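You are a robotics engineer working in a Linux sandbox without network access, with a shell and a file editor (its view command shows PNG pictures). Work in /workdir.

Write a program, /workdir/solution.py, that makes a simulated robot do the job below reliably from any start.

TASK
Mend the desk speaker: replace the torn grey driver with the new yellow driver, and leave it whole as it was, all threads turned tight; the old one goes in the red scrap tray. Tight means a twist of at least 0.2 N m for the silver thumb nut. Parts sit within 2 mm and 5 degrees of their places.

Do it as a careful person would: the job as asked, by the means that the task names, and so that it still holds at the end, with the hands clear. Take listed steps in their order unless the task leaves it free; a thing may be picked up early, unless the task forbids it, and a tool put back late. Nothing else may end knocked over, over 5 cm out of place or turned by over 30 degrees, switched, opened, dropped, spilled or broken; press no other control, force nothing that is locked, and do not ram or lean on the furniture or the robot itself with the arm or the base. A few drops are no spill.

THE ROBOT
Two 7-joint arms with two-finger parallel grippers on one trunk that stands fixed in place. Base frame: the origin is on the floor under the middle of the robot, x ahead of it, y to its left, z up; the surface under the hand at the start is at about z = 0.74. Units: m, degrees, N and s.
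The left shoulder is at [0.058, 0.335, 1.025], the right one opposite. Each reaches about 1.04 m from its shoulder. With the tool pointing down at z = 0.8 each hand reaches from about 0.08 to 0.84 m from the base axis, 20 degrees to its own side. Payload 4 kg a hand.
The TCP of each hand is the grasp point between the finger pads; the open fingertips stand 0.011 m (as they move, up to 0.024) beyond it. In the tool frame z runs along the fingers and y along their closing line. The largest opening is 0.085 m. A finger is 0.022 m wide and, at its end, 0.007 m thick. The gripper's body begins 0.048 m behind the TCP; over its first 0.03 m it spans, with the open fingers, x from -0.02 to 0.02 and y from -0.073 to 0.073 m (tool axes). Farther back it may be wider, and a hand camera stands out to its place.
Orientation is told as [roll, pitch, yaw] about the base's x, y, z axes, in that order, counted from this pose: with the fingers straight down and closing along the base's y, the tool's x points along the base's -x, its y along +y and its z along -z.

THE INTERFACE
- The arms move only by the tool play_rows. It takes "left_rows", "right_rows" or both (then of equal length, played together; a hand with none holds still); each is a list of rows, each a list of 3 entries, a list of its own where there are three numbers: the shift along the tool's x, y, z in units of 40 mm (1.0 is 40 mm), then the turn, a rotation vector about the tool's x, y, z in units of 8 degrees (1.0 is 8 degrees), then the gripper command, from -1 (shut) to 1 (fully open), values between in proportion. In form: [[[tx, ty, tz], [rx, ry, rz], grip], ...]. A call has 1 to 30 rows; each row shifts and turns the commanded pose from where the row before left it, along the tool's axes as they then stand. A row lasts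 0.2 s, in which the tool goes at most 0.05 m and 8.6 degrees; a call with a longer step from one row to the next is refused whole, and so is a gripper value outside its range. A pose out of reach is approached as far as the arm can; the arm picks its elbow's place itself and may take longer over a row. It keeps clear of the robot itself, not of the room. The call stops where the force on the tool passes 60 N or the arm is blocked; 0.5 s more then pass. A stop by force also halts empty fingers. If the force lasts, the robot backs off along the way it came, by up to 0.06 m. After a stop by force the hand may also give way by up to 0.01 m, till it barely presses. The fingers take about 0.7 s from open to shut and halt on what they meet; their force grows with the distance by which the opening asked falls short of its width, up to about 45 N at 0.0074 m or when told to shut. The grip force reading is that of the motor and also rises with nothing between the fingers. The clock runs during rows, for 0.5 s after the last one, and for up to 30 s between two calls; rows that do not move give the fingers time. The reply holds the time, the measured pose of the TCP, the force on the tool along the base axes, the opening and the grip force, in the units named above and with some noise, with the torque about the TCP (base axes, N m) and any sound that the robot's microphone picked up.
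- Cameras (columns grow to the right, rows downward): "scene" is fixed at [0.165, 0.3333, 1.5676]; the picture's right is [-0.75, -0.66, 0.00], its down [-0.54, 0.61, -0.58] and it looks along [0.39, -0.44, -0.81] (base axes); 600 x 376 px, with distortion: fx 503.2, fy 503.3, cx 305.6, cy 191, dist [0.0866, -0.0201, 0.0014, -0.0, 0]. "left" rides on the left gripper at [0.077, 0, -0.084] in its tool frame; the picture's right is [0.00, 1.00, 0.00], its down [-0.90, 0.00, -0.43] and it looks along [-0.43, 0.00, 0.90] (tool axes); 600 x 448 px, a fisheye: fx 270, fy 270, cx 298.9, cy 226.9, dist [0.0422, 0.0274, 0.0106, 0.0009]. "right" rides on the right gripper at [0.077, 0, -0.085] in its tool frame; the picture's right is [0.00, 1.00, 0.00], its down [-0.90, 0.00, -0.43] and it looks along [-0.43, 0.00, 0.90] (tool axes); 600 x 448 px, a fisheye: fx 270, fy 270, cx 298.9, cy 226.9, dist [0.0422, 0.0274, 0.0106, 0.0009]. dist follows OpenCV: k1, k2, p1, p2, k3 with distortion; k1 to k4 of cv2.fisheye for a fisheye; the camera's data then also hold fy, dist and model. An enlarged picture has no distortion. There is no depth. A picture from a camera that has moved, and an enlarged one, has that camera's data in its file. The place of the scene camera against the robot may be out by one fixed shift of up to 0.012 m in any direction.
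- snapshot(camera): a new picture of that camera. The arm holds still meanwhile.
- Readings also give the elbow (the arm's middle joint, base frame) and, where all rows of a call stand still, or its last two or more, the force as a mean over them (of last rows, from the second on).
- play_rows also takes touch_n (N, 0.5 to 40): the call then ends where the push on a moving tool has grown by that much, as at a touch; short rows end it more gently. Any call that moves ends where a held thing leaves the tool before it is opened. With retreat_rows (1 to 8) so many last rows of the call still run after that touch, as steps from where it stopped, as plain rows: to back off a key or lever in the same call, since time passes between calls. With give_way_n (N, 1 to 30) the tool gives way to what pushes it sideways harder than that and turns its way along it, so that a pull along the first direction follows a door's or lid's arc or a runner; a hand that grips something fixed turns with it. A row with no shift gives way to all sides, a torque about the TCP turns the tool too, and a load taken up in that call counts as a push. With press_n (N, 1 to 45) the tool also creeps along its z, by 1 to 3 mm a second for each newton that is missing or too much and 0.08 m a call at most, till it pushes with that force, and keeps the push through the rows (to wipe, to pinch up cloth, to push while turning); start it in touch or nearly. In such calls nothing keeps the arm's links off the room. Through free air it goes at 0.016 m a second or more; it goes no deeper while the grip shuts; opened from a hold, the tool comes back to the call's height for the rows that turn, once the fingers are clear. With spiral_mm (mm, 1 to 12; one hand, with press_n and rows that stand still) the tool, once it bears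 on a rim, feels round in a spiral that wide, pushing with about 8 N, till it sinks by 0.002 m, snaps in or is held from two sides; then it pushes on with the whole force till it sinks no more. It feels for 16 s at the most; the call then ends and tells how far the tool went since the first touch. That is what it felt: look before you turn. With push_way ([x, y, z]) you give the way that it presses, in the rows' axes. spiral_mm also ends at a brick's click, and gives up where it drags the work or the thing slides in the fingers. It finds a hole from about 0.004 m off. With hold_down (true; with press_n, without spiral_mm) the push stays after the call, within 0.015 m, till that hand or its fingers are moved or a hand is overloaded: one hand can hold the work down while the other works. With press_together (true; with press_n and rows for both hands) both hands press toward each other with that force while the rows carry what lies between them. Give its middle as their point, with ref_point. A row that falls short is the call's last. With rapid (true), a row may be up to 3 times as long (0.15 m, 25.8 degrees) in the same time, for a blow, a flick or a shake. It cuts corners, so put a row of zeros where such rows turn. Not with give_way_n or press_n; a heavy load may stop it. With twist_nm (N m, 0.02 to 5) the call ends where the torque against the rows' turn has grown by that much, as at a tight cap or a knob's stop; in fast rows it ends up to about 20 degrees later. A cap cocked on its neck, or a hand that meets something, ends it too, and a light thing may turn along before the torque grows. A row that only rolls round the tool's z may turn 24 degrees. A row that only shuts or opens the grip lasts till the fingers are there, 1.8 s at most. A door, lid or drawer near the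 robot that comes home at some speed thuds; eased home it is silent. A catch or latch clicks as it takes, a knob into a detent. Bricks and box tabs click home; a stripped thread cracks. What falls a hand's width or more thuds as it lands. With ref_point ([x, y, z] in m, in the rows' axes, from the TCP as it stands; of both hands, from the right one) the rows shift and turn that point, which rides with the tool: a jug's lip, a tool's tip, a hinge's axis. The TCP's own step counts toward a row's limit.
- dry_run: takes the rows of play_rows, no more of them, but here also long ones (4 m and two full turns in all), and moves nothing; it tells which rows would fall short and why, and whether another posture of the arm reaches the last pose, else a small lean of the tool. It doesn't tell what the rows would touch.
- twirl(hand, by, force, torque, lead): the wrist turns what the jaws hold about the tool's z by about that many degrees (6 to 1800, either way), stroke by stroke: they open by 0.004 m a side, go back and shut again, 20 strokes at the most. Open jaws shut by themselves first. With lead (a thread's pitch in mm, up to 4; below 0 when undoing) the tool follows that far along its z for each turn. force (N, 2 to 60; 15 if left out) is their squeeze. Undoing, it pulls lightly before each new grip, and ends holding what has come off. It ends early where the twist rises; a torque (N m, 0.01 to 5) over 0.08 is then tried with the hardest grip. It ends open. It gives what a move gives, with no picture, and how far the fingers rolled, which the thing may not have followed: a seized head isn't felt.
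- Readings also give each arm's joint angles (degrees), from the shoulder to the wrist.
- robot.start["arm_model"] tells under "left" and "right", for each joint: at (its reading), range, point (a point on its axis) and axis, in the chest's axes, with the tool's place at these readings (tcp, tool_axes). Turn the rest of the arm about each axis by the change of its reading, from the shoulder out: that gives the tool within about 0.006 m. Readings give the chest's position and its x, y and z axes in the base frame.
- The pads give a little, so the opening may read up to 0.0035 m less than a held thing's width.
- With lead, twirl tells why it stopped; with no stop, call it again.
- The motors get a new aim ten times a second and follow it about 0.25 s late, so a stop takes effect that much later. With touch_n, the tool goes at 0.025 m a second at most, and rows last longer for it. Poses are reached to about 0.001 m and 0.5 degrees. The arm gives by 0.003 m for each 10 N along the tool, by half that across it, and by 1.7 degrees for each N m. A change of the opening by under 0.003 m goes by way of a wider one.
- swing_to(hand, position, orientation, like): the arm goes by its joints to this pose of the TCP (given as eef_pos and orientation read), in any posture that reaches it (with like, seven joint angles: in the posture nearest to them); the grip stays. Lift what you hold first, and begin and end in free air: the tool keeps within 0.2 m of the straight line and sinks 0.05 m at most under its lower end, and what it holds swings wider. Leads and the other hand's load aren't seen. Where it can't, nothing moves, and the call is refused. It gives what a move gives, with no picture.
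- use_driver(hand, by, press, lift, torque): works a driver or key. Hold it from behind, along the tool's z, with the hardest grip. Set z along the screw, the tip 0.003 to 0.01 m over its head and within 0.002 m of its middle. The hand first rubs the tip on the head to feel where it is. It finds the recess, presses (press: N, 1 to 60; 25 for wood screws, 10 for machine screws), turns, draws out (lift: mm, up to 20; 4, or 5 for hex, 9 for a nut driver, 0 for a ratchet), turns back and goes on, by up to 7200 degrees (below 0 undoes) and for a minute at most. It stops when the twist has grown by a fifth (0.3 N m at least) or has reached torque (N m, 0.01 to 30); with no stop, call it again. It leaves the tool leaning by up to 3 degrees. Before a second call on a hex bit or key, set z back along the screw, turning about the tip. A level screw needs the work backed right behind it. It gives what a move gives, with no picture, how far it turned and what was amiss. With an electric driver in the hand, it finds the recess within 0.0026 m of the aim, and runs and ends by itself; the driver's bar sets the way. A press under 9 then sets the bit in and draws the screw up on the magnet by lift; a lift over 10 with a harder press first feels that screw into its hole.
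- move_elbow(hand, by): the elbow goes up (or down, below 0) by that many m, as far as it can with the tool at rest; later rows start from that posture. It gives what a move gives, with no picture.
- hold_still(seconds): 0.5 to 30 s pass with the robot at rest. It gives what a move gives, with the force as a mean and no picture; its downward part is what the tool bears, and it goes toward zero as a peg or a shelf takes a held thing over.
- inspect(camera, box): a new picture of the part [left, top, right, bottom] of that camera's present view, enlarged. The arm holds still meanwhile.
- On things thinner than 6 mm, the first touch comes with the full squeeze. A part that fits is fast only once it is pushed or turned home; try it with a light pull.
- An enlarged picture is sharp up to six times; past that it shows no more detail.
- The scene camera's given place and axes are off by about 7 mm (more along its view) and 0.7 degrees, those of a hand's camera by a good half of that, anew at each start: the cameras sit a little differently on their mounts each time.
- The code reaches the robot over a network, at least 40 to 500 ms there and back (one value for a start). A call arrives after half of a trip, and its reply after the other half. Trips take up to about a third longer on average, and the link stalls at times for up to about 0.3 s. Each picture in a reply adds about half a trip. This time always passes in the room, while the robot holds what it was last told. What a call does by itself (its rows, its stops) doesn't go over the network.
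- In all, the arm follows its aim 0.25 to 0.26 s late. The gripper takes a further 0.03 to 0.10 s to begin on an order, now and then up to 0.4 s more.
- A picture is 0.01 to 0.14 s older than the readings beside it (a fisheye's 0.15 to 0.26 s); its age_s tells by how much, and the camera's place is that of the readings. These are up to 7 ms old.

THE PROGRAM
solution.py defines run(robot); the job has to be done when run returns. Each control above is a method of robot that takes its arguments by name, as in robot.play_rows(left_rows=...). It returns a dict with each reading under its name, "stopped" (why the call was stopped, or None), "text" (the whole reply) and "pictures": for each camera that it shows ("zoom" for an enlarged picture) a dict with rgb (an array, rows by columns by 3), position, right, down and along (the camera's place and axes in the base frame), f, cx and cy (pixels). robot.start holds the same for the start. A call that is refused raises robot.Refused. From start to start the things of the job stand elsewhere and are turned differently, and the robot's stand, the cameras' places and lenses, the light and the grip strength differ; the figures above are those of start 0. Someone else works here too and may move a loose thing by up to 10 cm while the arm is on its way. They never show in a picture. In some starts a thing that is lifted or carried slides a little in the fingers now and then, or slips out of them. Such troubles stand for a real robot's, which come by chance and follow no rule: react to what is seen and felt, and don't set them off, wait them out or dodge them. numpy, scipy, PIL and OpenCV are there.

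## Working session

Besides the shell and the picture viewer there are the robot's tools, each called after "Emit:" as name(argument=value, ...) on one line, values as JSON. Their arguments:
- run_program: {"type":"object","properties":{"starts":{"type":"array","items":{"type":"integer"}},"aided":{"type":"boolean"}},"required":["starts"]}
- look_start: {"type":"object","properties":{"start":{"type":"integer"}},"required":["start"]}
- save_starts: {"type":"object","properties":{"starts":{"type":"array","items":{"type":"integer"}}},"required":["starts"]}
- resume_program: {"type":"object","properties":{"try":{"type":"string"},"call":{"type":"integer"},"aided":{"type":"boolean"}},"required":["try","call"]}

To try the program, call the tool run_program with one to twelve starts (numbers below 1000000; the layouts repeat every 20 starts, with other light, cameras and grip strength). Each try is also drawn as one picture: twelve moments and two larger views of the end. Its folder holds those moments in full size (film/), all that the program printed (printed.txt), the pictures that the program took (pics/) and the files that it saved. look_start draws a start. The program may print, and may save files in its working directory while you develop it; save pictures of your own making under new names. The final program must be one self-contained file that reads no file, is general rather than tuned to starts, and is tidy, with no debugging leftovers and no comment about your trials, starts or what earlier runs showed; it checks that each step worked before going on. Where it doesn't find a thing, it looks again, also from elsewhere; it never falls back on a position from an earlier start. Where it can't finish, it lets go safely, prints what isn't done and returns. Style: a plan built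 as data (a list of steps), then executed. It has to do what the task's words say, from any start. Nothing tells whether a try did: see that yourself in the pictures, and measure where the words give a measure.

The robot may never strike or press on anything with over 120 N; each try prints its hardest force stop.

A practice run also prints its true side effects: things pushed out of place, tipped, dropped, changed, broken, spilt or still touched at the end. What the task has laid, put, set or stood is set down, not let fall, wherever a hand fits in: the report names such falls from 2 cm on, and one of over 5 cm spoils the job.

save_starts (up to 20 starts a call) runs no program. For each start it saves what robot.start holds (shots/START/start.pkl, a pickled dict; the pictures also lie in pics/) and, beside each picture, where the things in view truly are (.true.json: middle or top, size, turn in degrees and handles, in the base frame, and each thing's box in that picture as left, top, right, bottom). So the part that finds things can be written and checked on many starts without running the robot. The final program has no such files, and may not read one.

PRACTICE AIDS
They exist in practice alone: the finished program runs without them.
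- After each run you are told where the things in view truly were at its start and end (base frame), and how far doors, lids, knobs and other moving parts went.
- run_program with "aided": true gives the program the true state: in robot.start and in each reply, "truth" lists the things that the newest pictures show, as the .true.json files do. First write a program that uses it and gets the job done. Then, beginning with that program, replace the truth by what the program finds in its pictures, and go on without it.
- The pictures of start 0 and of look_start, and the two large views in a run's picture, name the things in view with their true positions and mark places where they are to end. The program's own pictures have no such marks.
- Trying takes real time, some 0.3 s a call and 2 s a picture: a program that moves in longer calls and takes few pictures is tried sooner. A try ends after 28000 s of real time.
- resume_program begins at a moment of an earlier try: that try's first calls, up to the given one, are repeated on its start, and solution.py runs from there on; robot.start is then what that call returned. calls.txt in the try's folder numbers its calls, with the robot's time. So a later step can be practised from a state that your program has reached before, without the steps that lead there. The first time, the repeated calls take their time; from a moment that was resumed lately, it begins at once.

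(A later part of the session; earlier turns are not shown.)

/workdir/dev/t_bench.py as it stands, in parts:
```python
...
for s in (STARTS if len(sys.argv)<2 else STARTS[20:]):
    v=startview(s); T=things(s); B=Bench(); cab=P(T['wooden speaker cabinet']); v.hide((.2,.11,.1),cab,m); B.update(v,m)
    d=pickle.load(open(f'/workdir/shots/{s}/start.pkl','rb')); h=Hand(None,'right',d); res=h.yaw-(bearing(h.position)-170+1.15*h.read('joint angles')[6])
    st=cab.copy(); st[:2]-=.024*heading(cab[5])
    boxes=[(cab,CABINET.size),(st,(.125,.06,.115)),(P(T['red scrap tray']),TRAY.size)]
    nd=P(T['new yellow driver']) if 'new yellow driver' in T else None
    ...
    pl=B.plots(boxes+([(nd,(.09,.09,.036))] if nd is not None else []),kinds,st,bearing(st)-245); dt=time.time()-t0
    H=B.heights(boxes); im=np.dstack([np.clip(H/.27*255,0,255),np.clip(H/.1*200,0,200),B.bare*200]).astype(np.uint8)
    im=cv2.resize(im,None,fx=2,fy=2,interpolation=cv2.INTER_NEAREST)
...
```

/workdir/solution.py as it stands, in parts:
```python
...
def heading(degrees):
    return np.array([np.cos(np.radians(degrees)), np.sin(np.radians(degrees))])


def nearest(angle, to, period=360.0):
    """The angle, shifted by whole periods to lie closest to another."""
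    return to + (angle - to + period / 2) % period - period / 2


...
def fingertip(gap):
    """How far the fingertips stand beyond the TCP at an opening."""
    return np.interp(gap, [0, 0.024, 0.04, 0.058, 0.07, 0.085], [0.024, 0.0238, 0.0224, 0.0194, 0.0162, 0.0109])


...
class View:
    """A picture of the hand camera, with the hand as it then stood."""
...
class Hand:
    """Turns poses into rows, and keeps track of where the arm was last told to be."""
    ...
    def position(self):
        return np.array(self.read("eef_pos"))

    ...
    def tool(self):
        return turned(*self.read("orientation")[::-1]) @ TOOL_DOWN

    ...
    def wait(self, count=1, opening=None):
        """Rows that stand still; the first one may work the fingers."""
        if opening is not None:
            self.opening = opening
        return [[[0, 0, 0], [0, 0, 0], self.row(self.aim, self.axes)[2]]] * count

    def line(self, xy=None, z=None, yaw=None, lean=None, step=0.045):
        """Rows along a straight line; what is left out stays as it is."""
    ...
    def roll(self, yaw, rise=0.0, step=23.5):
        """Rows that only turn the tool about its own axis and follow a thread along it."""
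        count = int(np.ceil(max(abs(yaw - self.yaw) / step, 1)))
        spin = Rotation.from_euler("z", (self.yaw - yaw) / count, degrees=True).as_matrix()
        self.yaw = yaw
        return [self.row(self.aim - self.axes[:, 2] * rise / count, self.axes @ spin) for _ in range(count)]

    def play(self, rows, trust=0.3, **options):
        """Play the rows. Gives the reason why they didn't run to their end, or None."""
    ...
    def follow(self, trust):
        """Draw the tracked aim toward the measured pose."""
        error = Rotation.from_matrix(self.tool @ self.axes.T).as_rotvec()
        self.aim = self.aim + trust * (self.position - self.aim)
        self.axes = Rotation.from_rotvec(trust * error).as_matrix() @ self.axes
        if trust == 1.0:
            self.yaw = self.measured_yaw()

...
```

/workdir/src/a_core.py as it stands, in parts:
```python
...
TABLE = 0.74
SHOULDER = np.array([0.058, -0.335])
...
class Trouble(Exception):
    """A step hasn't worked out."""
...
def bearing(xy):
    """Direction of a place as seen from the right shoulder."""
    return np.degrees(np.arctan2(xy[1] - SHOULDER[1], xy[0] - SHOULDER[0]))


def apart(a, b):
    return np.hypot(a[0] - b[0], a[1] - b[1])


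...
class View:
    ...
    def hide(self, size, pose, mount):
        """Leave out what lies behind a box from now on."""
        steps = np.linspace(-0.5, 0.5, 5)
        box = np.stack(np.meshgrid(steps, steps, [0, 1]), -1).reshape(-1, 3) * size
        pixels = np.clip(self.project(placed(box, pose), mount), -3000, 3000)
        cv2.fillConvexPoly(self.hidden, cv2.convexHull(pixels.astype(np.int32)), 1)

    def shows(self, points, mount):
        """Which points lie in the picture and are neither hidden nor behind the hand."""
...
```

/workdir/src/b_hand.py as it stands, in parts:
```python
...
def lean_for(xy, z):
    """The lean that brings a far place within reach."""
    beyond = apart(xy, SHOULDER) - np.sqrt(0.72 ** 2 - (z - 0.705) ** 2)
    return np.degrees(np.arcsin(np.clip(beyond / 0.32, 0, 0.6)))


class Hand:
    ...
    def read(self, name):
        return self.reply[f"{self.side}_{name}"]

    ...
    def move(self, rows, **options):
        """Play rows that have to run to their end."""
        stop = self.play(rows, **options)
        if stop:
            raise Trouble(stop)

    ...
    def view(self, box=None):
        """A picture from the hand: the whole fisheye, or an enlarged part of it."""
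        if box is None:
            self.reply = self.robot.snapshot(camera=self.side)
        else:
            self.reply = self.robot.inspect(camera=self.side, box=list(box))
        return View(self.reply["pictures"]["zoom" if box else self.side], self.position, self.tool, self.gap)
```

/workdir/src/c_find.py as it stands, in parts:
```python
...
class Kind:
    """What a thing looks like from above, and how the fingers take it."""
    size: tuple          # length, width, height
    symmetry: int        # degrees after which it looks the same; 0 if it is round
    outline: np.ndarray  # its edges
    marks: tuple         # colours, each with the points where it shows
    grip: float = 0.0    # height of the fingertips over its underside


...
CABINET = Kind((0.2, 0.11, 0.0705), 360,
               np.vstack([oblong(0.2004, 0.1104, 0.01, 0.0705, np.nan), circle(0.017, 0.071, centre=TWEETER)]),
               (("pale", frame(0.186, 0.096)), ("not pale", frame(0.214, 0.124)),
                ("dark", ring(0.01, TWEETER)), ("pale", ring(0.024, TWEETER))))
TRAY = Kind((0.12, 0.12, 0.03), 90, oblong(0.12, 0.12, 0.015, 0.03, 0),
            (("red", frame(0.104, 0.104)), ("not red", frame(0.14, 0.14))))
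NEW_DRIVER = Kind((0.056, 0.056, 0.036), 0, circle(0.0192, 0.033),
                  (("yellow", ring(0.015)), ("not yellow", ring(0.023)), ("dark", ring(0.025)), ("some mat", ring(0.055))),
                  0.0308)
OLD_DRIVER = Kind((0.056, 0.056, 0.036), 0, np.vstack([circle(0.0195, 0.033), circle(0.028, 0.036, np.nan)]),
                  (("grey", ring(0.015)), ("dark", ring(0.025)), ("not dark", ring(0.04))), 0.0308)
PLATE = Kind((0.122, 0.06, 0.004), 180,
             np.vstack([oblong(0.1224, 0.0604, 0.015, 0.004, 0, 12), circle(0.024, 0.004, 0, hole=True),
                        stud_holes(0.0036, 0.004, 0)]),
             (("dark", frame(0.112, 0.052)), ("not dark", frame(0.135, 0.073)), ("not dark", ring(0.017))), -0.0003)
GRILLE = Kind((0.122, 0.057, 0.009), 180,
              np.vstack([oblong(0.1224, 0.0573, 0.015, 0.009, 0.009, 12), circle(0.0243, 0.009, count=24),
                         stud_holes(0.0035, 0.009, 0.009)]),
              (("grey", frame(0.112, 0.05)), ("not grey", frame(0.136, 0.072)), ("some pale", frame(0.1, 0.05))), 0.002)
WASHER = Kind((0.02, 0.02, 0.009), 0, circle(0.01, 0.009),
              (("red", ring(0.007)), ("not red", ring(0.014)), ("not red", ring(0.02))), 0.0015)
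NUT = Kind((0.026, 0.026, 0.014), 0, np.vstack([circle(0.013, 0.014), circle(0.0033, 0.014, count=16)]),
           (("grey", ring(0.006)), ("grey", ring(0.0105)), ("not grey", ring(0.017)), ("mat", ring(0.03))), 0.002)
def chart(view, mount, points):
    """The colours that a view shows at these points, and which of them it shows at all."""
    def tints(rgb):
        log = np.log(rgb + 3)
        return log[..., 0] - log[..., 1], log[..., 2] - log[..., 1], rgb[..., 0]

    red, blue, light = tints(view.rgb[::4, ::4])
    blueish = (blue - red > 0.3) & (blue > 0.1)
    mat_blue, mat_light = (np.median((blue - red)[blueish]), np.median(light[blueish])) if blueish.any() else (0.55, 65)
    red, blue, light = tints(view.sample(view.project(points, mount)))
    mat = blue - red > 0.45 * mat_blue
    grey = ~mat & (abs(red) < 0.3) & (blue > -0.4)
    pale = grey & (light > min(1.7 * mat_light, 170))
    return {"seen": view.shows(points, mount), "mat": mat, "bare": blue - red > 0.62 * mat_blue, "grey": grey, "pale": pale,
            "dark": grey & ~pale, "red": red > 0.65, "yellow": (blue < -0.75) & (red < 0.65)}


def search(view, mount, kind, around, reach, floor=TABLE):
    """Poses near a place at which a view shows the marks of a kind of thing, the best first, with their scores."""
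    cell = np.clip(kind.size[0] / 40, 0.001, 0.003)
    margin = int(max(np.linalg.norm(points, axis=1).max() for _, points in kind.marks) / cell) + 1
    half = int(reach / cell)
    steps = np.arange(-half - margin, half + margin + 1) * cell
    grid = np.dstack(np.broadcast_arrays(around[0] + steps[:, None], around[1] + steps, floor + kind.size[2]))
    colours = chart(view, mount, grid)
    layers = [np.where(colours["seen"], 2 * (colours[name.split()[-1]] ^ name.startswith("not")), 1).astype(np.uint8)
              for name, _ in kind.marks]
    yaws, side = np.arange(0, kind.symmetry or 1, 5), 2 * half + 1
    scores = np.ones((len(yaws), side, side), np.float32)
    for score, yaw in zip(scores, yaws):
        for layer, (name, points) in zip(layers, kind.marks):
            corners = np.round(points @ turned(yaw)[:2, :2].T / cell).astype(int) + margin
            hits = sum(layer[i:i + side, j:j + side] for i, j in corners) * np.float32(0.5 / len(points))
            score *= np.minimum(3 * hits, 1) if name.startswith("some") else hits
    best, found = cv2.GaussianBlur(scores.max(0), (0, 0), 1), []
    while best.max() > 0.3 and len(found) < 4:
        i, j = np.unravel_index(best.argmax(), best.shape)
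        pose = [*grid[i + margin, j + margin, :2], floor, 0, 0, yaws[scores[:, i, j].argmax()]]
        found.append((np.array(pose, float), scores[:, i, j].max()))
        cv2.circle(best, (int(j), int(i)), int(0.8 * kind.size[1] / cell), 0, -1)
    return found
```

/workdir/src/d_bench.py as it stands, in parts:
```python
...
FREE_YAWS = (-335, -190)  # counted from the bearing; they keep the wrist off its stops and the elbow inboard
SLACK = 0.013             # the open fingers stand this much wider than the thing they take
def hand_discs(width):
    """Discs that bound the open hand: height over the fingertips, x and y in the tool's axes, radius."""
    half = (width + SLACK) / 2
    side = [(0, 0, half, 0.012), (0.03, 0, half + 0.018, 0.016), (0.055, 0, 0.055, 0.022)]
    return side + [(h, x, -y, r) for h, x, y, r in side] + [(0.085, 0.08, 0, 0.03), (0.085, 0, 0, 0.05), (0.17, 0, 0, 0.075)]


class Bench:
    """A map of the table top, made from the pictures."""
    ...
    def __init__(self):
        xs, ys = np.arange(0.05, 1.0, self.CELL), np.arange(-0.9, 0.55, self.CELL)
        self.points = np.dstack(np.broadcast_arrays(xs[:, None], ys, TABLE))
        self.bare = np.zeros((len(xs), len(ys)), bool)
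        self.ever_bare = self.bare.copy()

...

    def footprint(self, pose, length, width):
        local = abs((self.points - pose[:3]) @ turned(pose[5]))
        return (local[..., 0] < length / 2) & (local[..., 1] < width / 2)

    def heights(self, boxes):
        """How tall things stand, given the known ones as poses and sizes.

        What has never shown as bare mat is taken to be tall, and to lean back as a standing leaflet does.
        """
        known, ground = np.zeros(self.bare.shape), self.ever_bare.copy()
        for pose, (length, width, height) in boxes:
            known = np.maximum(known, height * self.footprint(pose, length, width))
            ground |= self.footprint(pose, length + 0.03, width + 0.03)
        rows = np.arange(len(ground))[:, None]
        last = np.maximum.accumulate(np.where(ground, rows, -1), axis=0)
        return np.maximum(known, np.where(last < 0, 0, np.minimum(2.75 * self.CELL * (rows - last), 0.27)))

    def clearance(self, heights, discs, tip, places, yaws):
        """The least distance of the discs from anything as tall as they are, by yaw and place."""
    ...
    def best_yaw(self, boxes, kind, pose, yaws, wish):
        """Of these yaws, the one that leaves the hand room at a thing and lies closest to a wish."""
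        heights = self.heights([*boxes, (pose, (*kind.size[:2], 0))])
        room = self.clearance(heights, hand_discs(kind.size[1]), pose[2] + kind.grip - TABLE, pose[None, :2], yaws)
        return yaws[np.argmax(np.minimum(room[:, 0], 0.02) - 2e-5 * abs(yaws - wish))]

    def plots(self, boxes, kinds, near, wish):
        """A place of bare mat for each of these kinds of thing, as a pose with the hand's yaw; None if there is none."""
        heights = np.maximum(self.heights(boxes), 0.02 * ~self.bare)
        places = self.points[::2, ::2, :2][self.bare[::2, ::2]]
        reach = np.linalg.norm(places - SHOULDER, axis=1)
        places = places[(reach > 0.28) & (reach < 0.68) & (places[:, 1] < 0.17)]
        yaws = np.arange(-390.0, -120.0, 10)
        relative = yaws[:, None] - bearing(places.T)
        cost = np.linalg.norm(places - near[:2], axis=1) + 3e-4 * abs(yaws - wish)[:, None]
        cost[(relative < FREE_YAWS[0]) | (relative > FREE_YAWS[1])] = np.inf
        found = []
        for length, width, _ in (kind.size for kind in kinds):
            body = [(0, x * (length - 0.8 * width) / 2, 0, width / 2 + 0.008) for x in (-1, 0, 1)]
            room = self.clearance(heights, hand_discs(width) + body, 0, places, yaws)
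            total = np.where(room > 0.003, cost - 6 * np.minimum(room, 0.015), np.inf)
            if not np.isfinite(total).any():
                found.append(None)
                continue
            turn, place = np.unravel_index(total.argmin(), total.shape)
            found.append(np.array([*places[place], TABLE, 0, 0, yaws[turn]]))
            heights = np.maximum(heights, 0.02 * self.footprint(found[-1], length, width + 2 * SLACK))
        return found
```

```bash
cd /workdir && python3 - <<'E'
p='src/c_find.py'; s=open(p).read()
old=s[s.index('    return {"seen": view.shows'):s.index('def search')]
s=s.replace(old,'''    return {"seen": view.shows(points, mount), "mat": mat, "bare": blue - red > 0.62 * mat_blue,
            "wood": abs(red - blue + mat_blue - 1.12) < 0.22, "grey": grey, "pale": pale, "dark": grey & ~pale,
            "red": red > 0.65, "yellow": (blue < -0.75) & (red < 0.65)}


''')
open(p,'w').write(s)
p='src/d_bench.py'; s=open(p).read()
s=s.replace("side = [(0, 0, half, 0.012),","side = [(0.002, 0, half, 0.012),")
old=s[s.index('        self.bare = np.zeros'):s.index('    def footprint')]
s=s.replace(old,'''        self.mat, self.bare, self.ever_bare = np.zeros((3, len(xs), len(ys)), bool)

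    def update(self, view, mount):
        """Note where a view shows the bare mat, or the bare wood beside it."""
        colours = chart(view, mount, self.points)
        seen = colours["seen"] & (np.linalg.norm(self.points - view.position, axis=-1) < 0.62)
        mat = binary_opening(colours["bare"], np.ones((3, 3)))
        self.mat |= mat & seen
        beside = np.cumsum(self.mat.sum(0) > 20) < 4
        bare = binary_closing(mat | (colours["wood"] & beside), np.ones((1, 4)))
        self.bare[seen] = bare[seen]
        self.ever_bare |= bare & seen

''')
s=s.replace("        return np.maximum(known, np.where(last < 0, 0, np.minimum(2.75 * self.CELL * (rows - last), 0.27)))",
"""        slope = np.where(last < 0, 0, np.minimum(2.75 * self.CELL * (rows - last), 0.27))
        return np.maximum(known, grey_opening(slope, (1, 4)))""")
s=s.replace("What has never shown as bare mat","What has never shown as bare")
old=s[s.index('        heights = np.maximum(self.heights(boxes), 0.02'):]
s=s.replace(old,'''        heights = np.maximum(self.heights(boxes), np.where(self.ever_bare, 0.02, 0.001) * ~self.bare)
        places = self.points[::2, ::2, :2][(self.bare & self.mat)[::2, ::2]]
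        reach = np.linalg.norm(places - SHOULDER, axis=1)
        places = places[(reach > 0.28) & (reach < 0.68) & (places[:, 1] < 0.17)]
        yaws = np.arange(-390.0, -120.0, 10)
        relative = yaws[:, None] - bearing(places.T)
        cost = np.linalg.norm(places - near[:2], axis=1) + 3e-4 * abs(yaws - wish)[:, None]
        cost[(relative < FREE_YAWS[0]) | (relative > FREE_YAWS[1])] = np.inf
        found = []
        for length, width, _ in (kind.size for kind in kinds):
            body = [(0, x * (length - width) / 2, 0, width / 2 + 0.004) for x in (-1, 0, 1)]
            room = self.clearance(heights, hand_discs(width) + body, 0, places, yaws)
            on_mat = self.clearance(1.0 * ~self.mat, body, 0, places, yaws)
            total = np.where(room > 0.003, cost - 8 * np.minimum(room, 0.012) - 5 * np.minimum(on_mat, 0.01), np.inf)
            if not np.isfinite(total).any():
                found.append(None)
                continue
            turn, place = np.unravel_index(total.argmin(), total.shape)
            found.append(np.array([*places[place], TABLE, 0, 0, yaws[turn]]))
            heights = np.maximum(heights, 0.02 * self.footprint(found[-1], length + 0.01, width + 2 * SLACK))
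        return found
''')
open(p,'w').write(s)
E
sed -i 's/^from scipy.ndimage import .*/from scipy.ndimage import binary_closing, binary_opening, distance_transform_edt, grey_opening/' src/a_core.py
cd dev && sed -i 's/v.hide((.2,.11,.1),cab,m); B.update(v,m)/w=startview(s,"left"); [(u.hide((.2,.11,.1),cab,m),B.update(u,m)) for u in (v,w)]/; s/B.bare\*200/B.bare*120+(B.bare\&B.mat)*100/' t_bench.py && python3 t_bench.py | sed 's/res [-0-9]* yaw [-0-9]* z [.0-9]*//g'
```

```text
0  0.29s ...... | 1  0.18s ...... | 2  0.19s ...... | 3  0.19s ...... | 4  0.20s ...... | 5  0.18s ...... | 6  0.21s ...... | 7  0.18s ...... | 8  0.18s ...... | 9  0.19s ...... | 10  0.20s ...... | 11  0.21s ...... | 12  0.21s ...... | 13  0.21s ...... | 14  0.20s ...... | 15  0.20s ...... | 16  0.21s ...... | 17  0.23s ...... | 18  0.21s ...... | 19  0.18s ...... | 100  0.18s ...... | 101  0.20s ...... | 102  0.19s ...... | 103  0.19s ...... | 104  0.20s ...... | 105  0.19s ...... | 106  0.21s ...... | 107  0.18s ...... | 108  0.18s ...... | 109  0.20s ...... | 110  0.22s ...... | 111  0.20s ...... | 112  0.21s ...... | 113  0.21s ...... | 114  0.21s ...... | 115  0.22s ...... | 116  0.22s ...... | 117  0.22s ...... | 118  0.22s ...... | 119  0.19s ...... | 
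```

View /tmp/m.png

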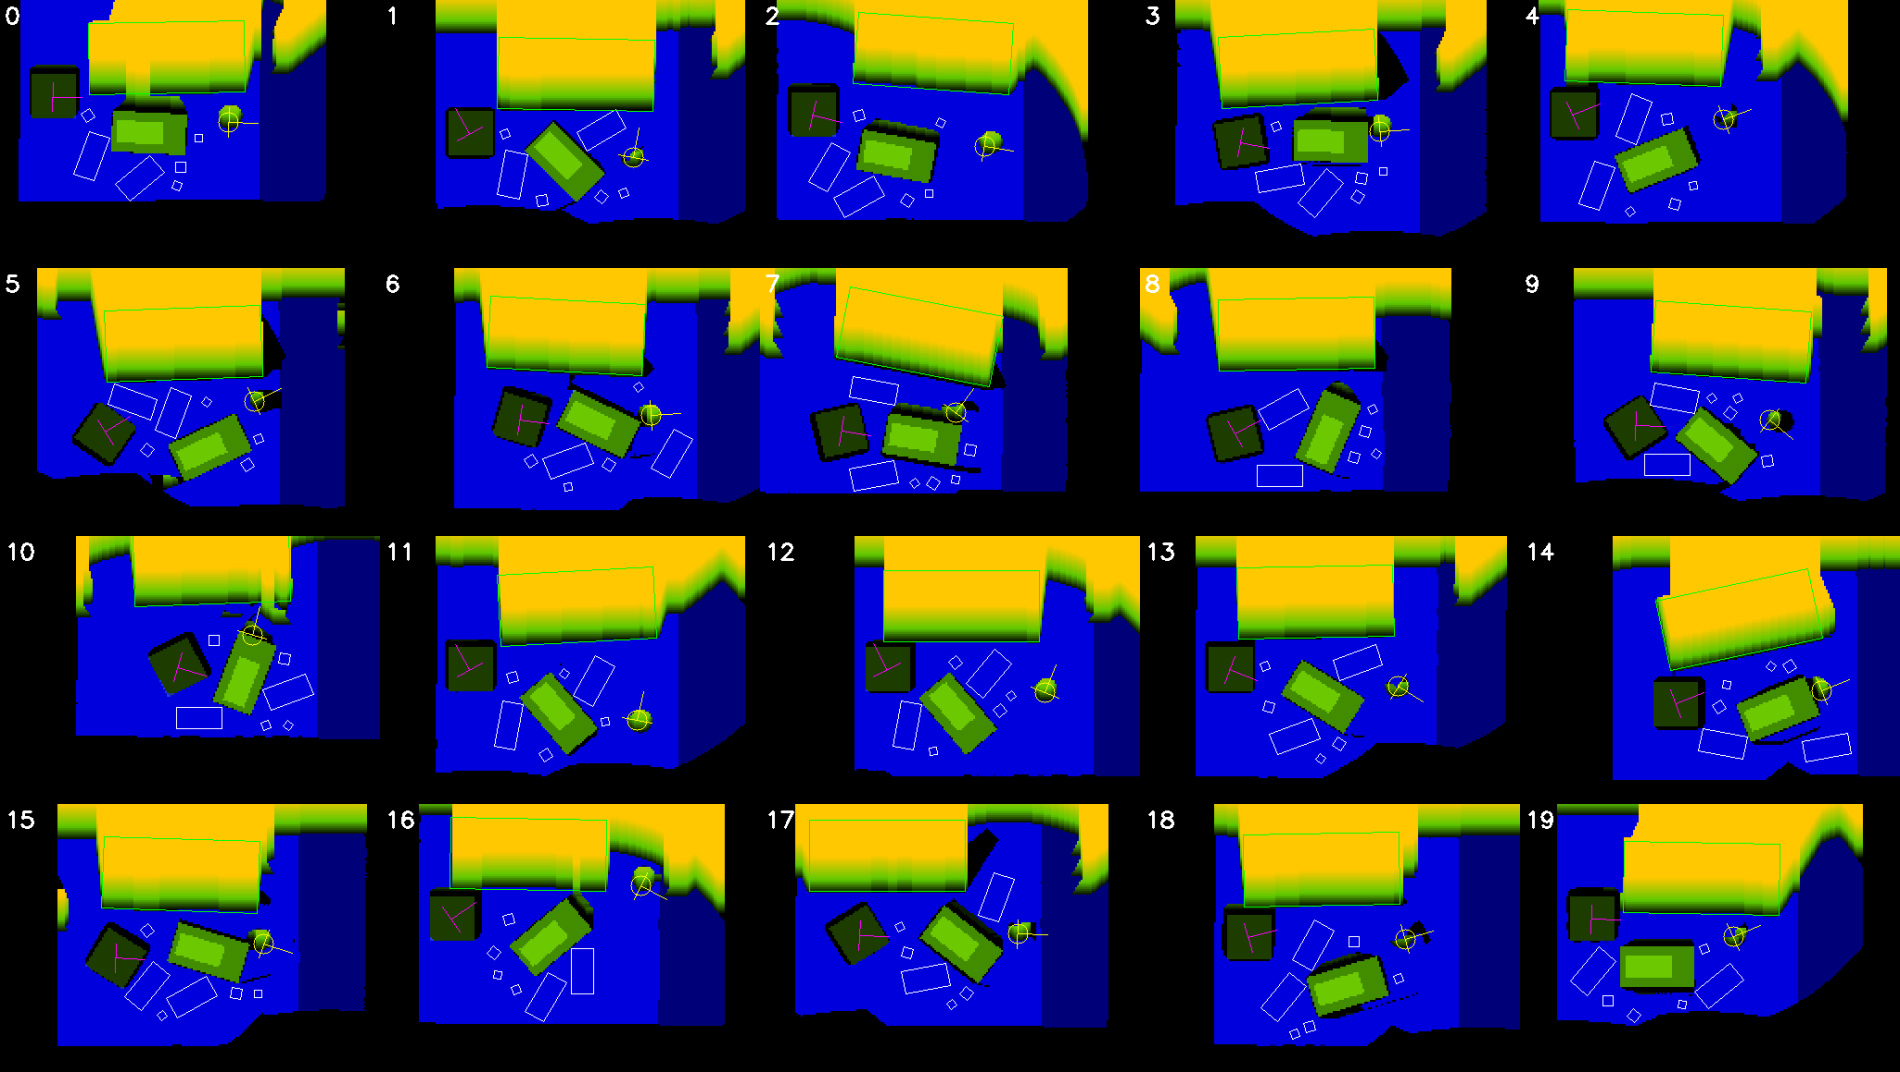

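```bash
cd /workdir && sed -i 's/cost - 8 \* np.minimum(room, 0.012) - 5 \* np.minimum(on_mat, 0.01)/cost - 12 * np.minimum(room, 0.024) - 5 * np.minimum(on_mat, 0.01)/' src/d_bench.py && cat > src/e_job.py <<'E'


# ---------------------------------------------------------------- the job

HOLE, STUD_A, STUD_B = -0.024, 0.023, -0.071  # places along the cabinet
STUD_TOP = TABLE + 0.112
CRUISE = STUD_TOP + 0.02   # what is lowest on the hand travels at this height
LOOKOUT = TABLE + 0.3
WIDE, CLOSE = (130, 30, 470, 370), (150, 80, 450, 380)
PITCH = 0.001 / 360        # rise of a nut for each degree
THREAD = 0.0061            # rise at which a nut leaves its thread
STROKE = (-350, -130)      # yaws, counted from the bearing, between which a nut is turned
LIGHT, AJAR = 0.0228, 0.034
TIGHT = 0.3


@dataclass(eq=False)
class Part:
    name: str
    kind: Kind
    along: float            # its place along the cabinet
    seat: float             # height of its underside there
    fitted: bool = True     # whether it is on the cabinet
    pose: np.ndarray = None  # where it was last known to lie otherwise
    laid: bool = False      # whether it has been put down there on purpose
    raised: float = 0.0     # how far a nut stands above its seat

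    @property
    def width(self):
        return self.kind.size[1]

    @property
    def drop(self):
        """How far its underside hangs below the TCP."""
        return self.kind.grip + fingertip(self.width)


def make_parts():
    return {part.name: part for part in (
        Part("clamp plate", PLATE, HOLE, TABLE + 0.078),
        Part("grille", GRILLE, HOLE, TABLE + 0.082),
        Part("inner nut", NUT, STUD_A, TABLE + 0.1),
        Part("outer nut", NUT, STUD_B, TABLE + 0.1),
        Part("inner washer", WASHER, STUD_A, TABLE + 0.091),
        Part("outer washer", WASHER, STUD_B, TABLE + 0.091),
        Part("old driver", OLD_DRIVER, HOLE, TABLE + 0.042),
        Part("new driver", NEW_DRIVER, HOLE, TABLE + 0.042, fitted=False))}


class Job:
    def __init__(self, robot):
        self.robot = robot
        self.hand = Hand(robot, "right", robot.start)
        self.parts, self.bench = make_parts(), Bench()
        self.mount = np.zeros(6)
        self.cabinet = self.tray = None
        self.held = self.grasp = None

    # ---- what is where

    def seat(self, part):
        return np.array([*(self.cabinet[:2] + part.along * heading(self.cabinet[5])), part.seat + part.raised,
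                         0, 0, self.cabinet[5]])

    def lying(self, but=None):
        return [part for part in self.parts.values() if part.pose is not None and part not in (but, self.held)]

    def boxes(self, but=None):
        """Poses and sizes of the known things on the bench."""
        stack = self.seat(self.parts["grille"])
        return [(self.cabinet, CABINET.size), (stack, (0.125, 0.06, 0.115)), (self.tray, TRAY.size),
                *((part.pose, np.add(part.kind.size, (0.03, 0.03, 0)) if part.kind is NEW_DRIVER else part.kind.size)
                  for part in self.lying(but))]

    def crosswise(self, wish):
        """A yaw at which the fingers close across the cabinet, as close to a wish as the wrist allows."""
        middle = bearing(self.cabinet) - 245
        yaw = nearest(self.cabinet[5], wish, 180)
        return yaw if abs(yaw - middle) < 100 else nearest(self.cabinet[5], middle, 180)

    def yaw_at(self, pose, part, wish):
        """The yaw at which the hand has the most room for a part at a pose."""
        if part.kind.symmetry:
            return nearest(pose[5], np.clip(pose[5], bearing(pose) - 255, bearing(pose) - 250), 180)
        yaws = bearing(pose) + np.arange(FREE_YAWS[0], FREE_YAWS[1] + 1, 5)
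        return self.bench.best_yaw(self.boxes(part), part.kind, pose, yaws, wish)

    # ---- looking

    def held_pose(self):
        return np.array([*(self.hand.position + self.hand.tool @ self.grasp), 0, 0, self.hand.yaw])

    def look(self, box=None):
        """A picture without what the hand holds."""
        view = self.hand.view(box)
        if self.held:
            view.hide(np.add(self.held.kind.size, (0.008, 0.008, 0)), self.held_pose(), self.mount)
        return view

    def map_bench(self, view):
        view.hide((0.2, 0.11, 0.1), self.cabinet, self.mount)
        self.bench.update(view, self.mount)

    def spot(self, view, kind, around, reach, floor=TABLE):
        """The pose of a thing of this kind near a place, or None."""
        for pose, score in search(view, self.mount, kind, around, reach, floor):
            pose, _, share = fit([view], kind.outline, pose, (0.005, 0.005, 0, 0, 0, 4 * bool(kind.symmetry)), self.mount)
            twin = any(part.kind is kind and part.laid and apart(part.pose, pose) < 0.01 and apart(part.pose, around) > 0
                       for part in self.lying())
            if score > (0.45 if kind is CABINET else 0.62) and share > 0.5 and not twin:
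                return pose
        return None

    def find(self, kinds, around):
        """Look down from one vantage after another until these kinds of thing are all seen."""
        found, views = {}, []
        for x, y, yaw in ((0.45, 0, -185), (0.5, -0.15, -330), (0.45, 0.15, -260), (0.38, 0, -330)):
            xy = np.array([x, np.clip(around[1] + y, -0.42, 0.12)])
            self.travel(xy, LOOKOUT, bearing(xy) + yaw)
            views.append(self.look())
            for kind in kinds:
                if found.get(kind) is None:
                    found[kind] = self.spot(views[-1], kind, xy, 0.42)
            if all(pose is not None for pose in found.values()):
                return [found[kind] for kind in kinds], views
        raise Trouble(f"the {' and the '.join(kind.name for kind in kinds if found[kind] is None)} can't be found")

    def sight_cabinet(self, view):
        """Bring the cabinet's pose up to date from a close view."""
        for spread, reaches in ((0.003, (0.003, 0.0015, 0.001)), (0.01, (0.012, 0.008, 0.004, 0.002, 0.001))):
            pose, _, share = fit([view], CABINET.outline, self.cabinet, (spread, spread, 0, 0, 0, 500 * spread),
                                 self.mount, reaches=reaches)
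            if share > 0.65:
                self.cabinet = pose
                return
        raise Trouble("the cabinet isn't where it was")

    # ---- moving

    def travel(self, xy, z, yaw):
        """Go up, over the work and down to a pose, and come to rest there."""
        hand = self.hand
        cruise = max(CRUISE + (self.held.drop if self.held else 0.024), z)
        rows = hand.line(z=cruise, step=0.035) if hand.aim[2] < cruise - 0.002 else []
        if abs(yaw - hand.yaw) > 45 + 160 * apart(xy, hand.aim):
            rows += hand.roll(yaw)
        rows += hand.line(xy, cruise, yaw, lean_for(xy, cruise))
        if z < cruise:
            rows += hand.line(z=z, lean=lean_for(xy, z), step=0.022)
        hand.move(rows + hand.wait(3))

    def holds(self, part):
        return part.width - 0.004 < self.hand.gap < part.width + 0.002

    def above_seat(self, part, yaw):
        self.travel(self.seat(part), CRUISE + 0.024, yaw)
        view = self.look(CLOSE)
        self.sight_cabinet(view)
        return view

    def above_lying(self, part, wish):
        """Bring the open hand over a part on the bench, following it if it has been moved."""
        for _ in range(5):
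            guess = part.pose
            self.travel(guess, guess[2] + part.kind.size[2] + 0.028 + fingertip(part.width), self.yaw_at(guess, part, wish))
            seen = self.spot(self.look(CLOSE), part.kind, guess, 0.04, guess[2])
            if seen is None:
                part.laid = False
                (part.pose,), views = self.find([part.kind], guess)
                self.map_bench(views[-1])
                continue
            part.pose = np.array([*seen[:5], nearest(seen[5], self.hand.yaw, 180)])
            if apart(seen, guess) < 0.015 and not (part.kind.symmetry and abs(part.pose[5] - self.hand.yaw) > 10):
                return
        raise Trouble(f"the {part.name} isn't where it was seen")

    def lower_over(self, part, pose, yaw):
        """Let the open fingers down round a part, feeling for anything in the way."""
        hand = self.hand
        hand.move(hand.line(pose, pose[2] + part.kind.size[2] + 0.006 + fingertip(part.width), yaw, step=0.02), trust=0.5)
        if hand.play(hand.line(pose, pose[2] + part.drop, step=0.005), touch_n=6):
            raise Trouble(f"the fingers met something over the {part.name}")

    def fetch(self, part):
        """Take a part from wherever it is, and lift it clear."""
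        hand = self.hand
        hand.opening = part.width + SLACK
        if part.fitted:
            self.above_seat(part, self.crosswise(hand.yaw))
            pose, yaw = self.seat(part), self.crosswise(hand.yaw)
        else:
            self.above_lying(part, self.crosswise(hand.yaw))
            pose, yaw = part.pose, part.pose[5] if part.kind.symmetry else hand.yaw
        self.lower_over(part, pose, yaw)
        self.lift(part, pose)

    def lift(self, part, pose):
        hand = self.hand
        hand.move(hand.wait(1, 0), trust=0)
        if not self.holds(part):
            raise Trouble(f"the fingers haven't closed on the {part.name}")
        self.held, self.grasp = part, (pose[:3] - hand.position) @ hand.tool * (1, 0, 1)
        clear = STUD_TOP + 0.003 if part.kind is not OLD_DRIVER else TABLE + 0.075
        if part.fitted and hand.play(hand.line(z=clear + part.drop, step=0.005), touch_n=9) and self.holds(part):
            self.held = None
            hand.play(hand.line(z=pose[2] + part.drop, step=0.005), touch_n=5)
            raise Trouble(f"the {part.name} sticks")
        part.fitted, part.laid, part.raised, part.pose = False, False, 0.0, pose
        self.check_held()

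    def check_held(self):
        if not self.holds(self.held):
            raise Trouble(f"the {self.held.name} has left the fingers")

    def set_down(self, pose):
        """Set the held part down by touch and let go of it."""
        hand, part = self.hand, self.held
        self.check_held()
        touched = hand.play(hand.line(z=pose[2] + part.drop - 0.006, step=0.003), touch_n=3)
        self.check_held()
        if not touched:
            raise Trouble(f"the {part.name} finds nothing to stand on")
        part.pose, part.laid = np.array([*self.held_pose()[:2], pose[2], 0, 0, hand.yaw]), True
        self.let_go()

    def let_go(self):
        hand, self.held = self.hand, None
        hand.move(hand.wait(1, hand.gap + SLACK) + hand.line(z=hand.aim[2] + 0.02, step=0.02))

    def lay_aside(self):
        """Lay the held part on free mat, leaving room for those still to come off."""
        part = self.held
        queue = [other for other in self.parts.values()
                 if other is part or other.fitted and other.kind in (PLATE, GRILLE)]
        plot = self.bench.plots(self.boxes(), [other.kind for other in queue], self.seat(part), self.hand.yaw)[queue.index(part)]
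        if plot is None:
            raise Trouble(f"there is no room for the {part.name}")
        self.travel(plot, TABLE + part.drop + 0.012, plot[5])
        self.set_down(plot)

    def insert(self, part, yaw):
        """Bring the held part over its seat by sight, and down onto it by touch."""
        hand, rest = self.hand, part.seat + (THREAD if part.kind is NUT else 0)
        for _ in range(3):
            self.travel(self.seat(part), STUD_TOP + 0.01 + part.drop, yaw)
            self.check_held()
            view = hand.view(CLOSE)
            seen, _, share = fit([view], part.kind.outline, self.held_pose(),
                                 (0.003, 0.003, 0, 0, 0, 3 * bool(part.kind.symmetry)), self.mount, reaches=(0.003, 0.0015, 0.001))
            seen = seen if share > 0.5 else self.held_pose()
            view.hide(np.add(part.kind.size, (0.006, 0.006, 0)), seen, self.mount)
            self.sight_cabinet(view)
            xy = self.seat(part)[:2] + hand.position[:2] - seen[:2]
            turn = nearest(self.cabinet[5] - seen[5], 0, 180) if part.kind.symmetry else 0
            mouth = TABLE + 0.075 if part.kind is NEW_DRIVER else STUD_TOP + 0.003
            hand.move(hand.line(xy, yaw=hand.yaw + turn) + hand.line(z=mouth + part.drop, step=0.01) + hand.wait(), trust=0.8)
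            hand.play(hand.line(xy, rest + part.drop - 0.004, step=0.004), touch_n=5)
            self.check_held()
            if self.held_pose()[2] > rest + 0.003:
                hand.play(hand.wait(), trust=1.0, press_n=6, spiral_mm=3)
                self.check_held()
            if abs(self.held_pose()[2] - rest) < 0.0025 and apart(hand.position, xy) < 0.0035:
                part.fitted, part.pose, part.raised = True, None, rest - part.seat
                return
            hand.play(hand.line(z=mouth + part.drop, step=0.005), touch_n=9)
        raise Trouble(f"the {part.name} doesn't go into its place")

    # ---- turning nuts

    def reach_nut(self, nut, end):
        """Bring the open fingers round a nut on its stud, unless they are there."""
        hand = self.hand
        if apart(hand.aim, self.seat(nut)) > 0.004 or hand.aim[2] > STUD_TOP + nut.drop:
            hand.opening = nut.width + SLACK
            self.above_seat(nut, bearing(self.seat(nut)) + STROKE[end])
            self.lower_over(nut, self.seat(nut), hand.yaw)

    def stroke(self, nut, by, opening, step=23.5, **options):
        """Turn a nut by some degrees, below 0 down its thread, with a fresh grip if the wrist needs one."""
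        hand, seat = self.hand, self.seat(nut)
        low, high = bearing(seat) + np.array(STROKE)
        start, rows = np.clip(hand.yaw, low - min(by, 0), high - max(by, 0)), []
        if abs(start - hand.yaw) > 5:
            rows = hand.wait(1, AJAR) + hand.line(seat, seat[2] + nut.drop) + hand.roll(start) + hand.wait()
        if hand.opening != opening:
            hand.move(rows + hand.wait(1, opening), trust=0.15)
        if not self.holds(nut):
            raise Trouble(f"the fingers haven't closed on the {nut.name}")
        start = hand.yaw
        stop = hand.play(hand.roll(start + by, 0 if "press_n" in options else by * PITCH, step),
                         trust=1.0 if "press_n" in options else 0.15, **options)
        nut.raised = float(np.clip(nut.raised + (hand.yaw - start) * PITCH, 0, THREAD))
        return stop

    def comes_off(self):
        """A light pull: whether the gripped nut follows it."""
        return not self.hand.play(self.hand.line(z=self.hand.aim[2] + 0.004, step=0.002), touch_n=3.5)

    def run_to_washer(self, nut):
        """Turn a nut down until the twist rises."""
        for _ in range(16):
            if self.stroke(nut, -np.ptp(STROKE), LIGHT, twist_nm=0.08) and nut.raised < 0.002:
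                nut.raised = 0.0
                return
        raise Trouble(f"the {nut.name} doesn't come to bear")

    def twist(self):
        return self.hand.read("wrist_torque")[2]

    # ---- the steps

    def stow_left_hand(self):
        left = Hand(self.robot, "left", self.hand.reply)
        left.move(left.line((0.33, 0.42), 1.08))

    def survey(self):
        """Find the cabinet, the tray and the new driver, and map the free mat."""
        starts = [View(self.robot.start["pictures"][hand.side], hand.position, hand.tool, hand.gap)
                  for hand in (Hand(self.robot, side, self.robot.start) for side in ("left", "right"))]
        around = self.spot(starts[1], CABINET, self.hand.position, 0.45)
        (self.cabinet, self.tray, self.parts["new driver"].pose), views = self.find(
            [CABINET, TRAY, NEW_DRIVER], self.hand.position if around is None else around)
        for view in starts + views:
            self.map_bench(view)

    def calibrate(self):
        """Learn how the camera sits on the hand, from views of the cabinet from several sides."""
        views = []
        for along, z, yaw in ((0, 0.27, -185), (STUD_B, 0.16, -160), (0, 0.22, -250), (STUD_A, 0.156, STROKE[0])):
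            xy = self.cabinet[:2] + along * heading(self.cabinet[5])
            self.travel(xy, TABLE + z, bearing(xy) + yaw)
            views.append(self.look(WIDE))
        pose, mount, share = fit(views, CABINET.outline, self.cabinet, (0.01, 0.01, 0, 0, 0, 3), np.zeros(6),
                                 (0.004, 0.004, 0.006, 0.5, 0.5, 0.5), (0.012, 0.008, 0.005, 0.003, 0.002, 0.001, 0.001))
        if share < 0.75:
            raise Trouble("the views of the cabinet don't agree")
        self.cabinet, self.mount = pose, mount

    def unscrew(self, nut):
        if nut.fitted:
            self.reach_nut(nut, 0)
            self.map_bench(self.look())
            for count in range(18):
                self.stroke(nut, np.ptp(STROKE), LIGHT if count else 0)
                if nut.raised > THREAD - 0.0003 and self.comes_off():
                    break
            else:
                raise Trouble(f"the {nut.name} doesn't come off")
            self.lift(nut, np.array([*self.seat(nut)[:2], self.hand.position[2] - nut.drop, 0, 0, 0]))
            self.lay_aside()
        self.remove(nut)

    def remove(self, part):
        if not part.laid:
            self.fetch(part)
            self.map_bench(self.look())
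            self.lay_aside()

    def scrap(self, part):
        self.fetch(part)
        for _ in range(3):
            goal = self.tray + (0, 0, 0.004, 0, 0, 0)
            boxes = [box for box in self.boxes() if box[0] is not self.tray]
            yaws = bearing(goal) + np.arange(FREE_YAWS[0], FREE_YAWS[1] + 1, 5)
            yaw = self.bench.best_yaw([*boxes, (self.tray, (0.12, 0.12, 0))], part.kind, goal, yaws, self.hand.yaw)
            self.travel(goal, CRUISE + part.drop, yaw)
            self.check_held()
            seen = self.spot(self.look(), TRAY, goal, 0.15)
            self.tray = self.find([TRAY], goal)[0][0] if seen is None else seen
            if apart(self.tray, goal) < 0.025:
                break
        else:
            raise Trouble("the tray isn't where it was seen")
        z = goal[2] + part.drop + 0.016
        outward = part.drop * np.sin(np.radians(lean_for(self.tray, z))) * heading(bearing(self.tray))
        self.hand.move(self.hand.line(self.tray[:2] - outward) + self.hand.line(z=z, lean=lean_for(self.tray, z), step=0.022))
        self.set_down(goal)
        self.travel(self.hand.aim, CRUISE, self.hand.yaw)
        seen = self.spot(self.look(CLOSE), part.kind, self.tray, 0.035, goal[2])
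        if seen is None:
            raise Trouble(f"the {part.name} isn't seen in the tray")

    def install(self, part):
        if not part.fitted:
            self.fetch(part)
            self.insert(part, self.crosswise(self.hand.yaw))
            self.let_go()
        self.check_seated(part)

    def check_seated(self, part):
        view = self.above_seat(part, self.hand.yaw)
        seat = self.seat(part)
        seen, _, share = fit([view], part.kind.outline, seat, (0.003, 0.003, 0, 0, 0, 2 * bool(part.kind.symmetry)),
                             self.mount, reaches=(0.003, 0.0015, 0.001))
        if share < 0.3 or apart(seen, seat) > 0.003:
            print(f"The {part.name} doesn't look seated.")

    def start_nut(self, nut):
        """Set a nut on its stud and turn it until the thread holds it."""
        if nut.fitted:
            self.reach_nut(nut, 1)
        else:
            self.fetch(nut)
            self.insert(nut, bearing(self.seat(nut)) + STROKE[1])
            self.held = None
        for count in range(6):
            self.stroke(nut, -np.ptp(STROKE), LIGHT, press_n=3)
            if count:
                if not self.comes_off():
                    return
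                nut.raised = THREAD
                self.hand.play(self.hand.line(z=nut.seat + THREAD + nut.drop - 0.002, step=0.002), touch_n=3)
        raise Trouble(f"the thread doesn't take the {nut.name}")

    def run_down(self, nut):
        """Turn a nut down to just short of its washer."""
        self.reach_nut(nut, 1)
        while nut.raised > 0.001:
            if self.stroke(nut, -np.ptp(STROKE), LIGHT, twist_nm=0.08) and nut.raised < 0.002:
                break
        self.hand.move(self.hand.wait(1, AJAR))

    def level(self, nut, back):
        """Run a nut down till it bears, then ease it, since the plate rocks on the driver."""
        self.reach_nut(nut, 1)
        self.run_to_washer(nut)
        self.stroke(nut, back, 0)
        self.hand.move(self.hand.wait(1, AJAR))

    def tighten(self, nut):
        self.reach_nut(nut, 1)
        for _ in range(3):
            if nut.raised > 0:
                self.run_to_washer(nut)
            self.stroke(nut, -60, 0, step=2, twist_nm=0.18)
            twists = [0.0]
            while len(twists) < 14 and self.hand.yaw > bearing(self.seat(nut)) + STROKE[0] - 25:
                self.hand.move(self.hand.roll(self.hand.yaw - (3 if twists[-1] < TIGHT else 0.5)) + self.hand.wait(), trust=0)
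                twists.append(self.twist())
                if min(twists[-2:]) > TIGHT - 0.03:
                    self.hand.move(self.hand.wait(1, AJAR))
                    return
            nut.raised = 0.0 if twists[-1] > 0.1 else PITCH
        raise Trouble(f"the {nut.name} doesn't get tight")

    def withdraw(self):
        self.hand.opening = max(self.hand.opening, self.hand.gap + 0.004)
        self.travel(self.hand.aim, LOOKOUT, self.hand.yaw)

    # ---- when a step fails

    def recover(self):
        """Get back to an empty hand and a fresh picture of the bench."""
        hand = self.hand
        hand.follow(1.0)
        if self.held and not self.holds(self.held):
            self.held.pose = np.array([*hand.position[:2], TABLE, 0, 0, hand.yaw])
            self.held = None
        if not self.held:
            hand.play(hand.wait(1, min(hand.gap + SLACK, 0.085)))
        if self.cabinet is not None:
            (self.cabinet, self.tray), views = self.find([CABINET, TRAY], self.cabinet)
            self.map_bench(views[-1])
        if self.held:
            self.lay_aside()

    def give_up(self):
        """Put down what is held and take the hand away, as far as that can be done."""
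        for action in (self.recover, self.withdraw):
            try:
                action()
            except (Trouble, self.robot.Refused) as trouble:
                print(f"While stopping: {trouble}")


ATTEMPTS = 4
PLAN = [
    (Job.stow_left_hand, None),
    (Job.survey, None),
    (Job.calibrate, None),
    (Job.unscrew, "inner nut"),
    (Job.unscrew, "outer nut"),
    (Job.remove, "inner washer"),
    (Job.remove, "outer washer"),
    (Job.remove, "grille"),
    (Job.remove, "clamp plate"),
    (Job.scrap, "old driver"),
    (Job.install, "new driver"),
    (Job.install, "clamp plate"),
    (Job.install, "grille"),
    (Job.install, "inner washer"),
    (Job.install, "outer washer"),
    (Job.start_nut, "inner nut"),
    (Job.run_down, "inner nut"),
    (Job.start_nut, "outer nut"),
    (Job.level, "outer nut", 220),
    (Job.level, "inner nut", 45),
    (Job.tighten, "outer nut"),
    (Job.tighten, "inner nut"),
    (Job.tighten, "outer nut"),
    (Job.check_seated, "outer nut"),
    (Job.check_seated, "inner nut"),
    (Job.withdraw, None),
]


def describe(action, name, *_):
    return f"{action.__name__.replace('_', ' ')} {name or ''}".strip()


def perform(job, action, name, *details):
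    """Do one step, with a fresh look before each further attempt. Tells whether it worked."""
    for attempt in range(ATTEMPTS):
        try:
            if attempt:
                job.recover()
            action(job, *([job.parts[name]] if name else []), *details)
            return True
        except (Trouble, job.robot.Refused) as trouble:
            print(f"{describe(action, name)}: {trouble}")
    return False


def run(robot):
    job = Job(robot)
    for index, step in enumerate(PLAN):
        if not perform(job, *step):
            job.give_up()
            print("Not done: " + "; ".join(describe(*left) for left in PLAN[index:]))
            return
    print("The speaker is mended.")
E
python3 - <<'E'
p='/workdir/src/c_find.py'; s=open(p).read()
s=s.replace('''    size: tuple          # length''','''    name: str
    size: tuple          # length''')
for k,n in (('CABINET','cabinet'),('TRAY','scrap tray'),('NEW_DRIVER','new driver'),('OLD_DRIVER','old driver'),('PLATE','clamp plate'),('GRILLE','grille'),('WASHER','washer'),('NUT','thumb nut')):
    s=s.replace('\n%s = Kind('%k,'\n%s = Kind("%s", '%(k,n))
open(p,'w').write(s)
E
cat > dev/hook.py <<'E'


# ---- development hook
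import pickle, sys, time as _time
np.set_printoptions(precision=4, suppress=True, linewidth=190)
_N=[0]; _TRUTH=[[]]; _LOG=open('log.txt','w'); _T0=_time.time(); _print=print; _SIM=[0]
def log(*a): _print(*a,file=_LOG,flush=True)
def print(*a): _print('%.0f'%_SIM[0],*a); log('##',*a)
class Spy:
    def __init__(s,r): s._r=r; s.start=r.start; s.Refused=r.Refused; _TRUTH[0]=r.start.get('truth',[])
    def __getattr__(s,k):
        f=getattr(s._r,k)
        def g(**kw):
            _N[0]+=1; r=f(**kw); _SIM[0]=r.get('time',_SIM[0])
            if r.get('truth'): _TRUTH[0]=r['truth']
            return r
        return g
def _who(skip=('move','look','_view2','_play2','_fit2','view','play','_search2')):
    f=sys._getframe(1)
    while f.f_code.co_name in skip: f=f.f_back
    return f.f_code.co_name
_play=Hand.play
def _play2(s,rows,trust=0.3,tag=None,**o):
    aim,axes=s.aim.copy(),s.axes.copy(); out=_play(s,rows,trust,**o); l=s.reply
    log('%3d %-10s %6.1f'%(_N[0],(tag or _who())[:10],l['time']),s.position,'y%.0f'%s.yaw,'e',np.round((s.position-aim)*1e3,1),np.round(Rotation.from_matrix(s.tool@axes.T).as_rotvec(degrees=True),1),'F',s.read('ft_force'),'T',s.read('wrist_torque')[2],'g',s.gap,s.read('grasp_force'),'j7',s.read('joint angles')[6],'el',s.read('elbow')[1],'STOP '+out.split(':',1)[-1][:60] if out else '',l.get('sound') or '')
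    tail=l['text'][l['text'].find('chest axes'):].split('\n')[1:]
    tail=[t for t in tail if t.strip() and not t.startswith('stopped') and 'picture' not in t]
    if tail: log('      >',' | '.join(tail)[:300])
    return out
Hand.play=_play2
_view=Hand.view
def _view2(s,box=None,tag=None):
    v=_view(s,box); tag='%03d_%s'%(_N[0],tag or _who()); v.name=tag; v.truth=_TRUTH[0]; j=_JOB[0]
    pickle.dump(dict(pic=v.data,truth=_TRUTH[0],last={k:x for k,x in s.reply.items() if k!='pictures'},mount=j and j.mount,cabinet=j and j.cabinet,held=j and j.held and (j.held.name,j.held_pose()),step=_STEP[0]),open('z_%s.pkl'%tag,'wb'))
    return v
Hand.view=_view2
_JOB=[None]; _STEP=['']
_NAMES={'cabinet':'cabinet','scrap tray':'red scrap','new driver':'yellow driver','old driver':'grey driver','clamp plate':'clamp','grille':'grille','washer':'rubber washer','thumb nut':'silver thumb'}
def true_of(name,near=None):
    c=[t for t in _TRUTH[0] if name in t['name'] and 'centre' in t]
    if near is not None: c.sort(key=lambda t:np.linalg.norm(np.array(t['centre'][:2])-near[:2]))
    return c[0] if c else None
_fit=fit
def _fit2(views,outline,pose,*a,**k):
    p,m,s=_fit(views,outline,pose,*a,**k)
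    kind=[x for x in (CABINET,TRAY,NEW_DRIVER,OLD_DRIVER,PLATE,GRILLE,WASHER,NUT) if x.outline is outline]; kind=kind[0].name if kind else '?'
    t=true_of(_NAMES.get(kind,'?'),p)
    log('      fit',getattr(views[-1],'name',''),kind,p,'moved',np.round((p-pose)[:3]*1e3,1),'share %.2f'%s,*(('err',np.round((p[:2]-t['centre'][:2])*1e3,1),'z',t['foot_top_z'][0],'yaw',t['yaw'],'tilt',t['tilt']) if t else ()),*(('mount',m) if len(views)>2 else ()))
    return p,m,s
fit=_fit2
_search=search
def _search2(view,mount,kind,*a,**k):
    f=_search(view,mount,kind,*a,**k); log('      search',kind.name,[(np.round(p[:2],3).tolist(),round(float(s),2)) for p,s in f]); return f
search=_search2
if 'Job' in globals():
    _init=Job.__init__
    def _init2(s,robot): _init(s,Spy(robot)); _JOB[0]=s
    Job.__init__=_init2
    _perform=perform
    def perform(job,*step):
        _STEP[0]=describe(*step); log('==',_STEP[0],'sim %.0f real %.0f'%(_SIM[0],_time.time()-_T0)); ok=_perform(job,*step)
        pickle.dump({k:v for k,v in dict(mount=job.mount,cabinet=job.cabinet,tray=job.tray,parts={n:(p.fitted,p.pose,p.laid,p.raised) for n,p in job.parts.items()},bench=(job.bench.mat,job.bench.bare,job.bench.ever_bare),call=_N[0]).items()},open('s_%03d.pkl'%_N[0],'wb'))
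        return ok
E
cat > build.sh <<'E'
#!/bin/sh
# usage: build.sh [extra files]; with no files the plain program is built
cd /workdir && cat src/[a-e]_*.py "$@" > solution.py && python3 -m py_compile solution.py && wc -l solution.py
E
chmod +x build.sh
cat > dev/survey_run.py <<'E'
def shuffle(job,part):
    job.fetch(part); job.hand.view(CLOSE,'held'); job.map_bench(job.look())
    job.travel(job.seat(part),CRUISE+part.drop,job.crosswise(job.hand.yaw)); job.check_held(); job.hand.view(CLOSE,'carried')
    job.lay_aside()
PLAN=PLAN[:3]+[(shuffle,'new driver')]*2
E
./build.sh dev/hook.py dev/survey_run.py
```

```text
1080 solution.py
```

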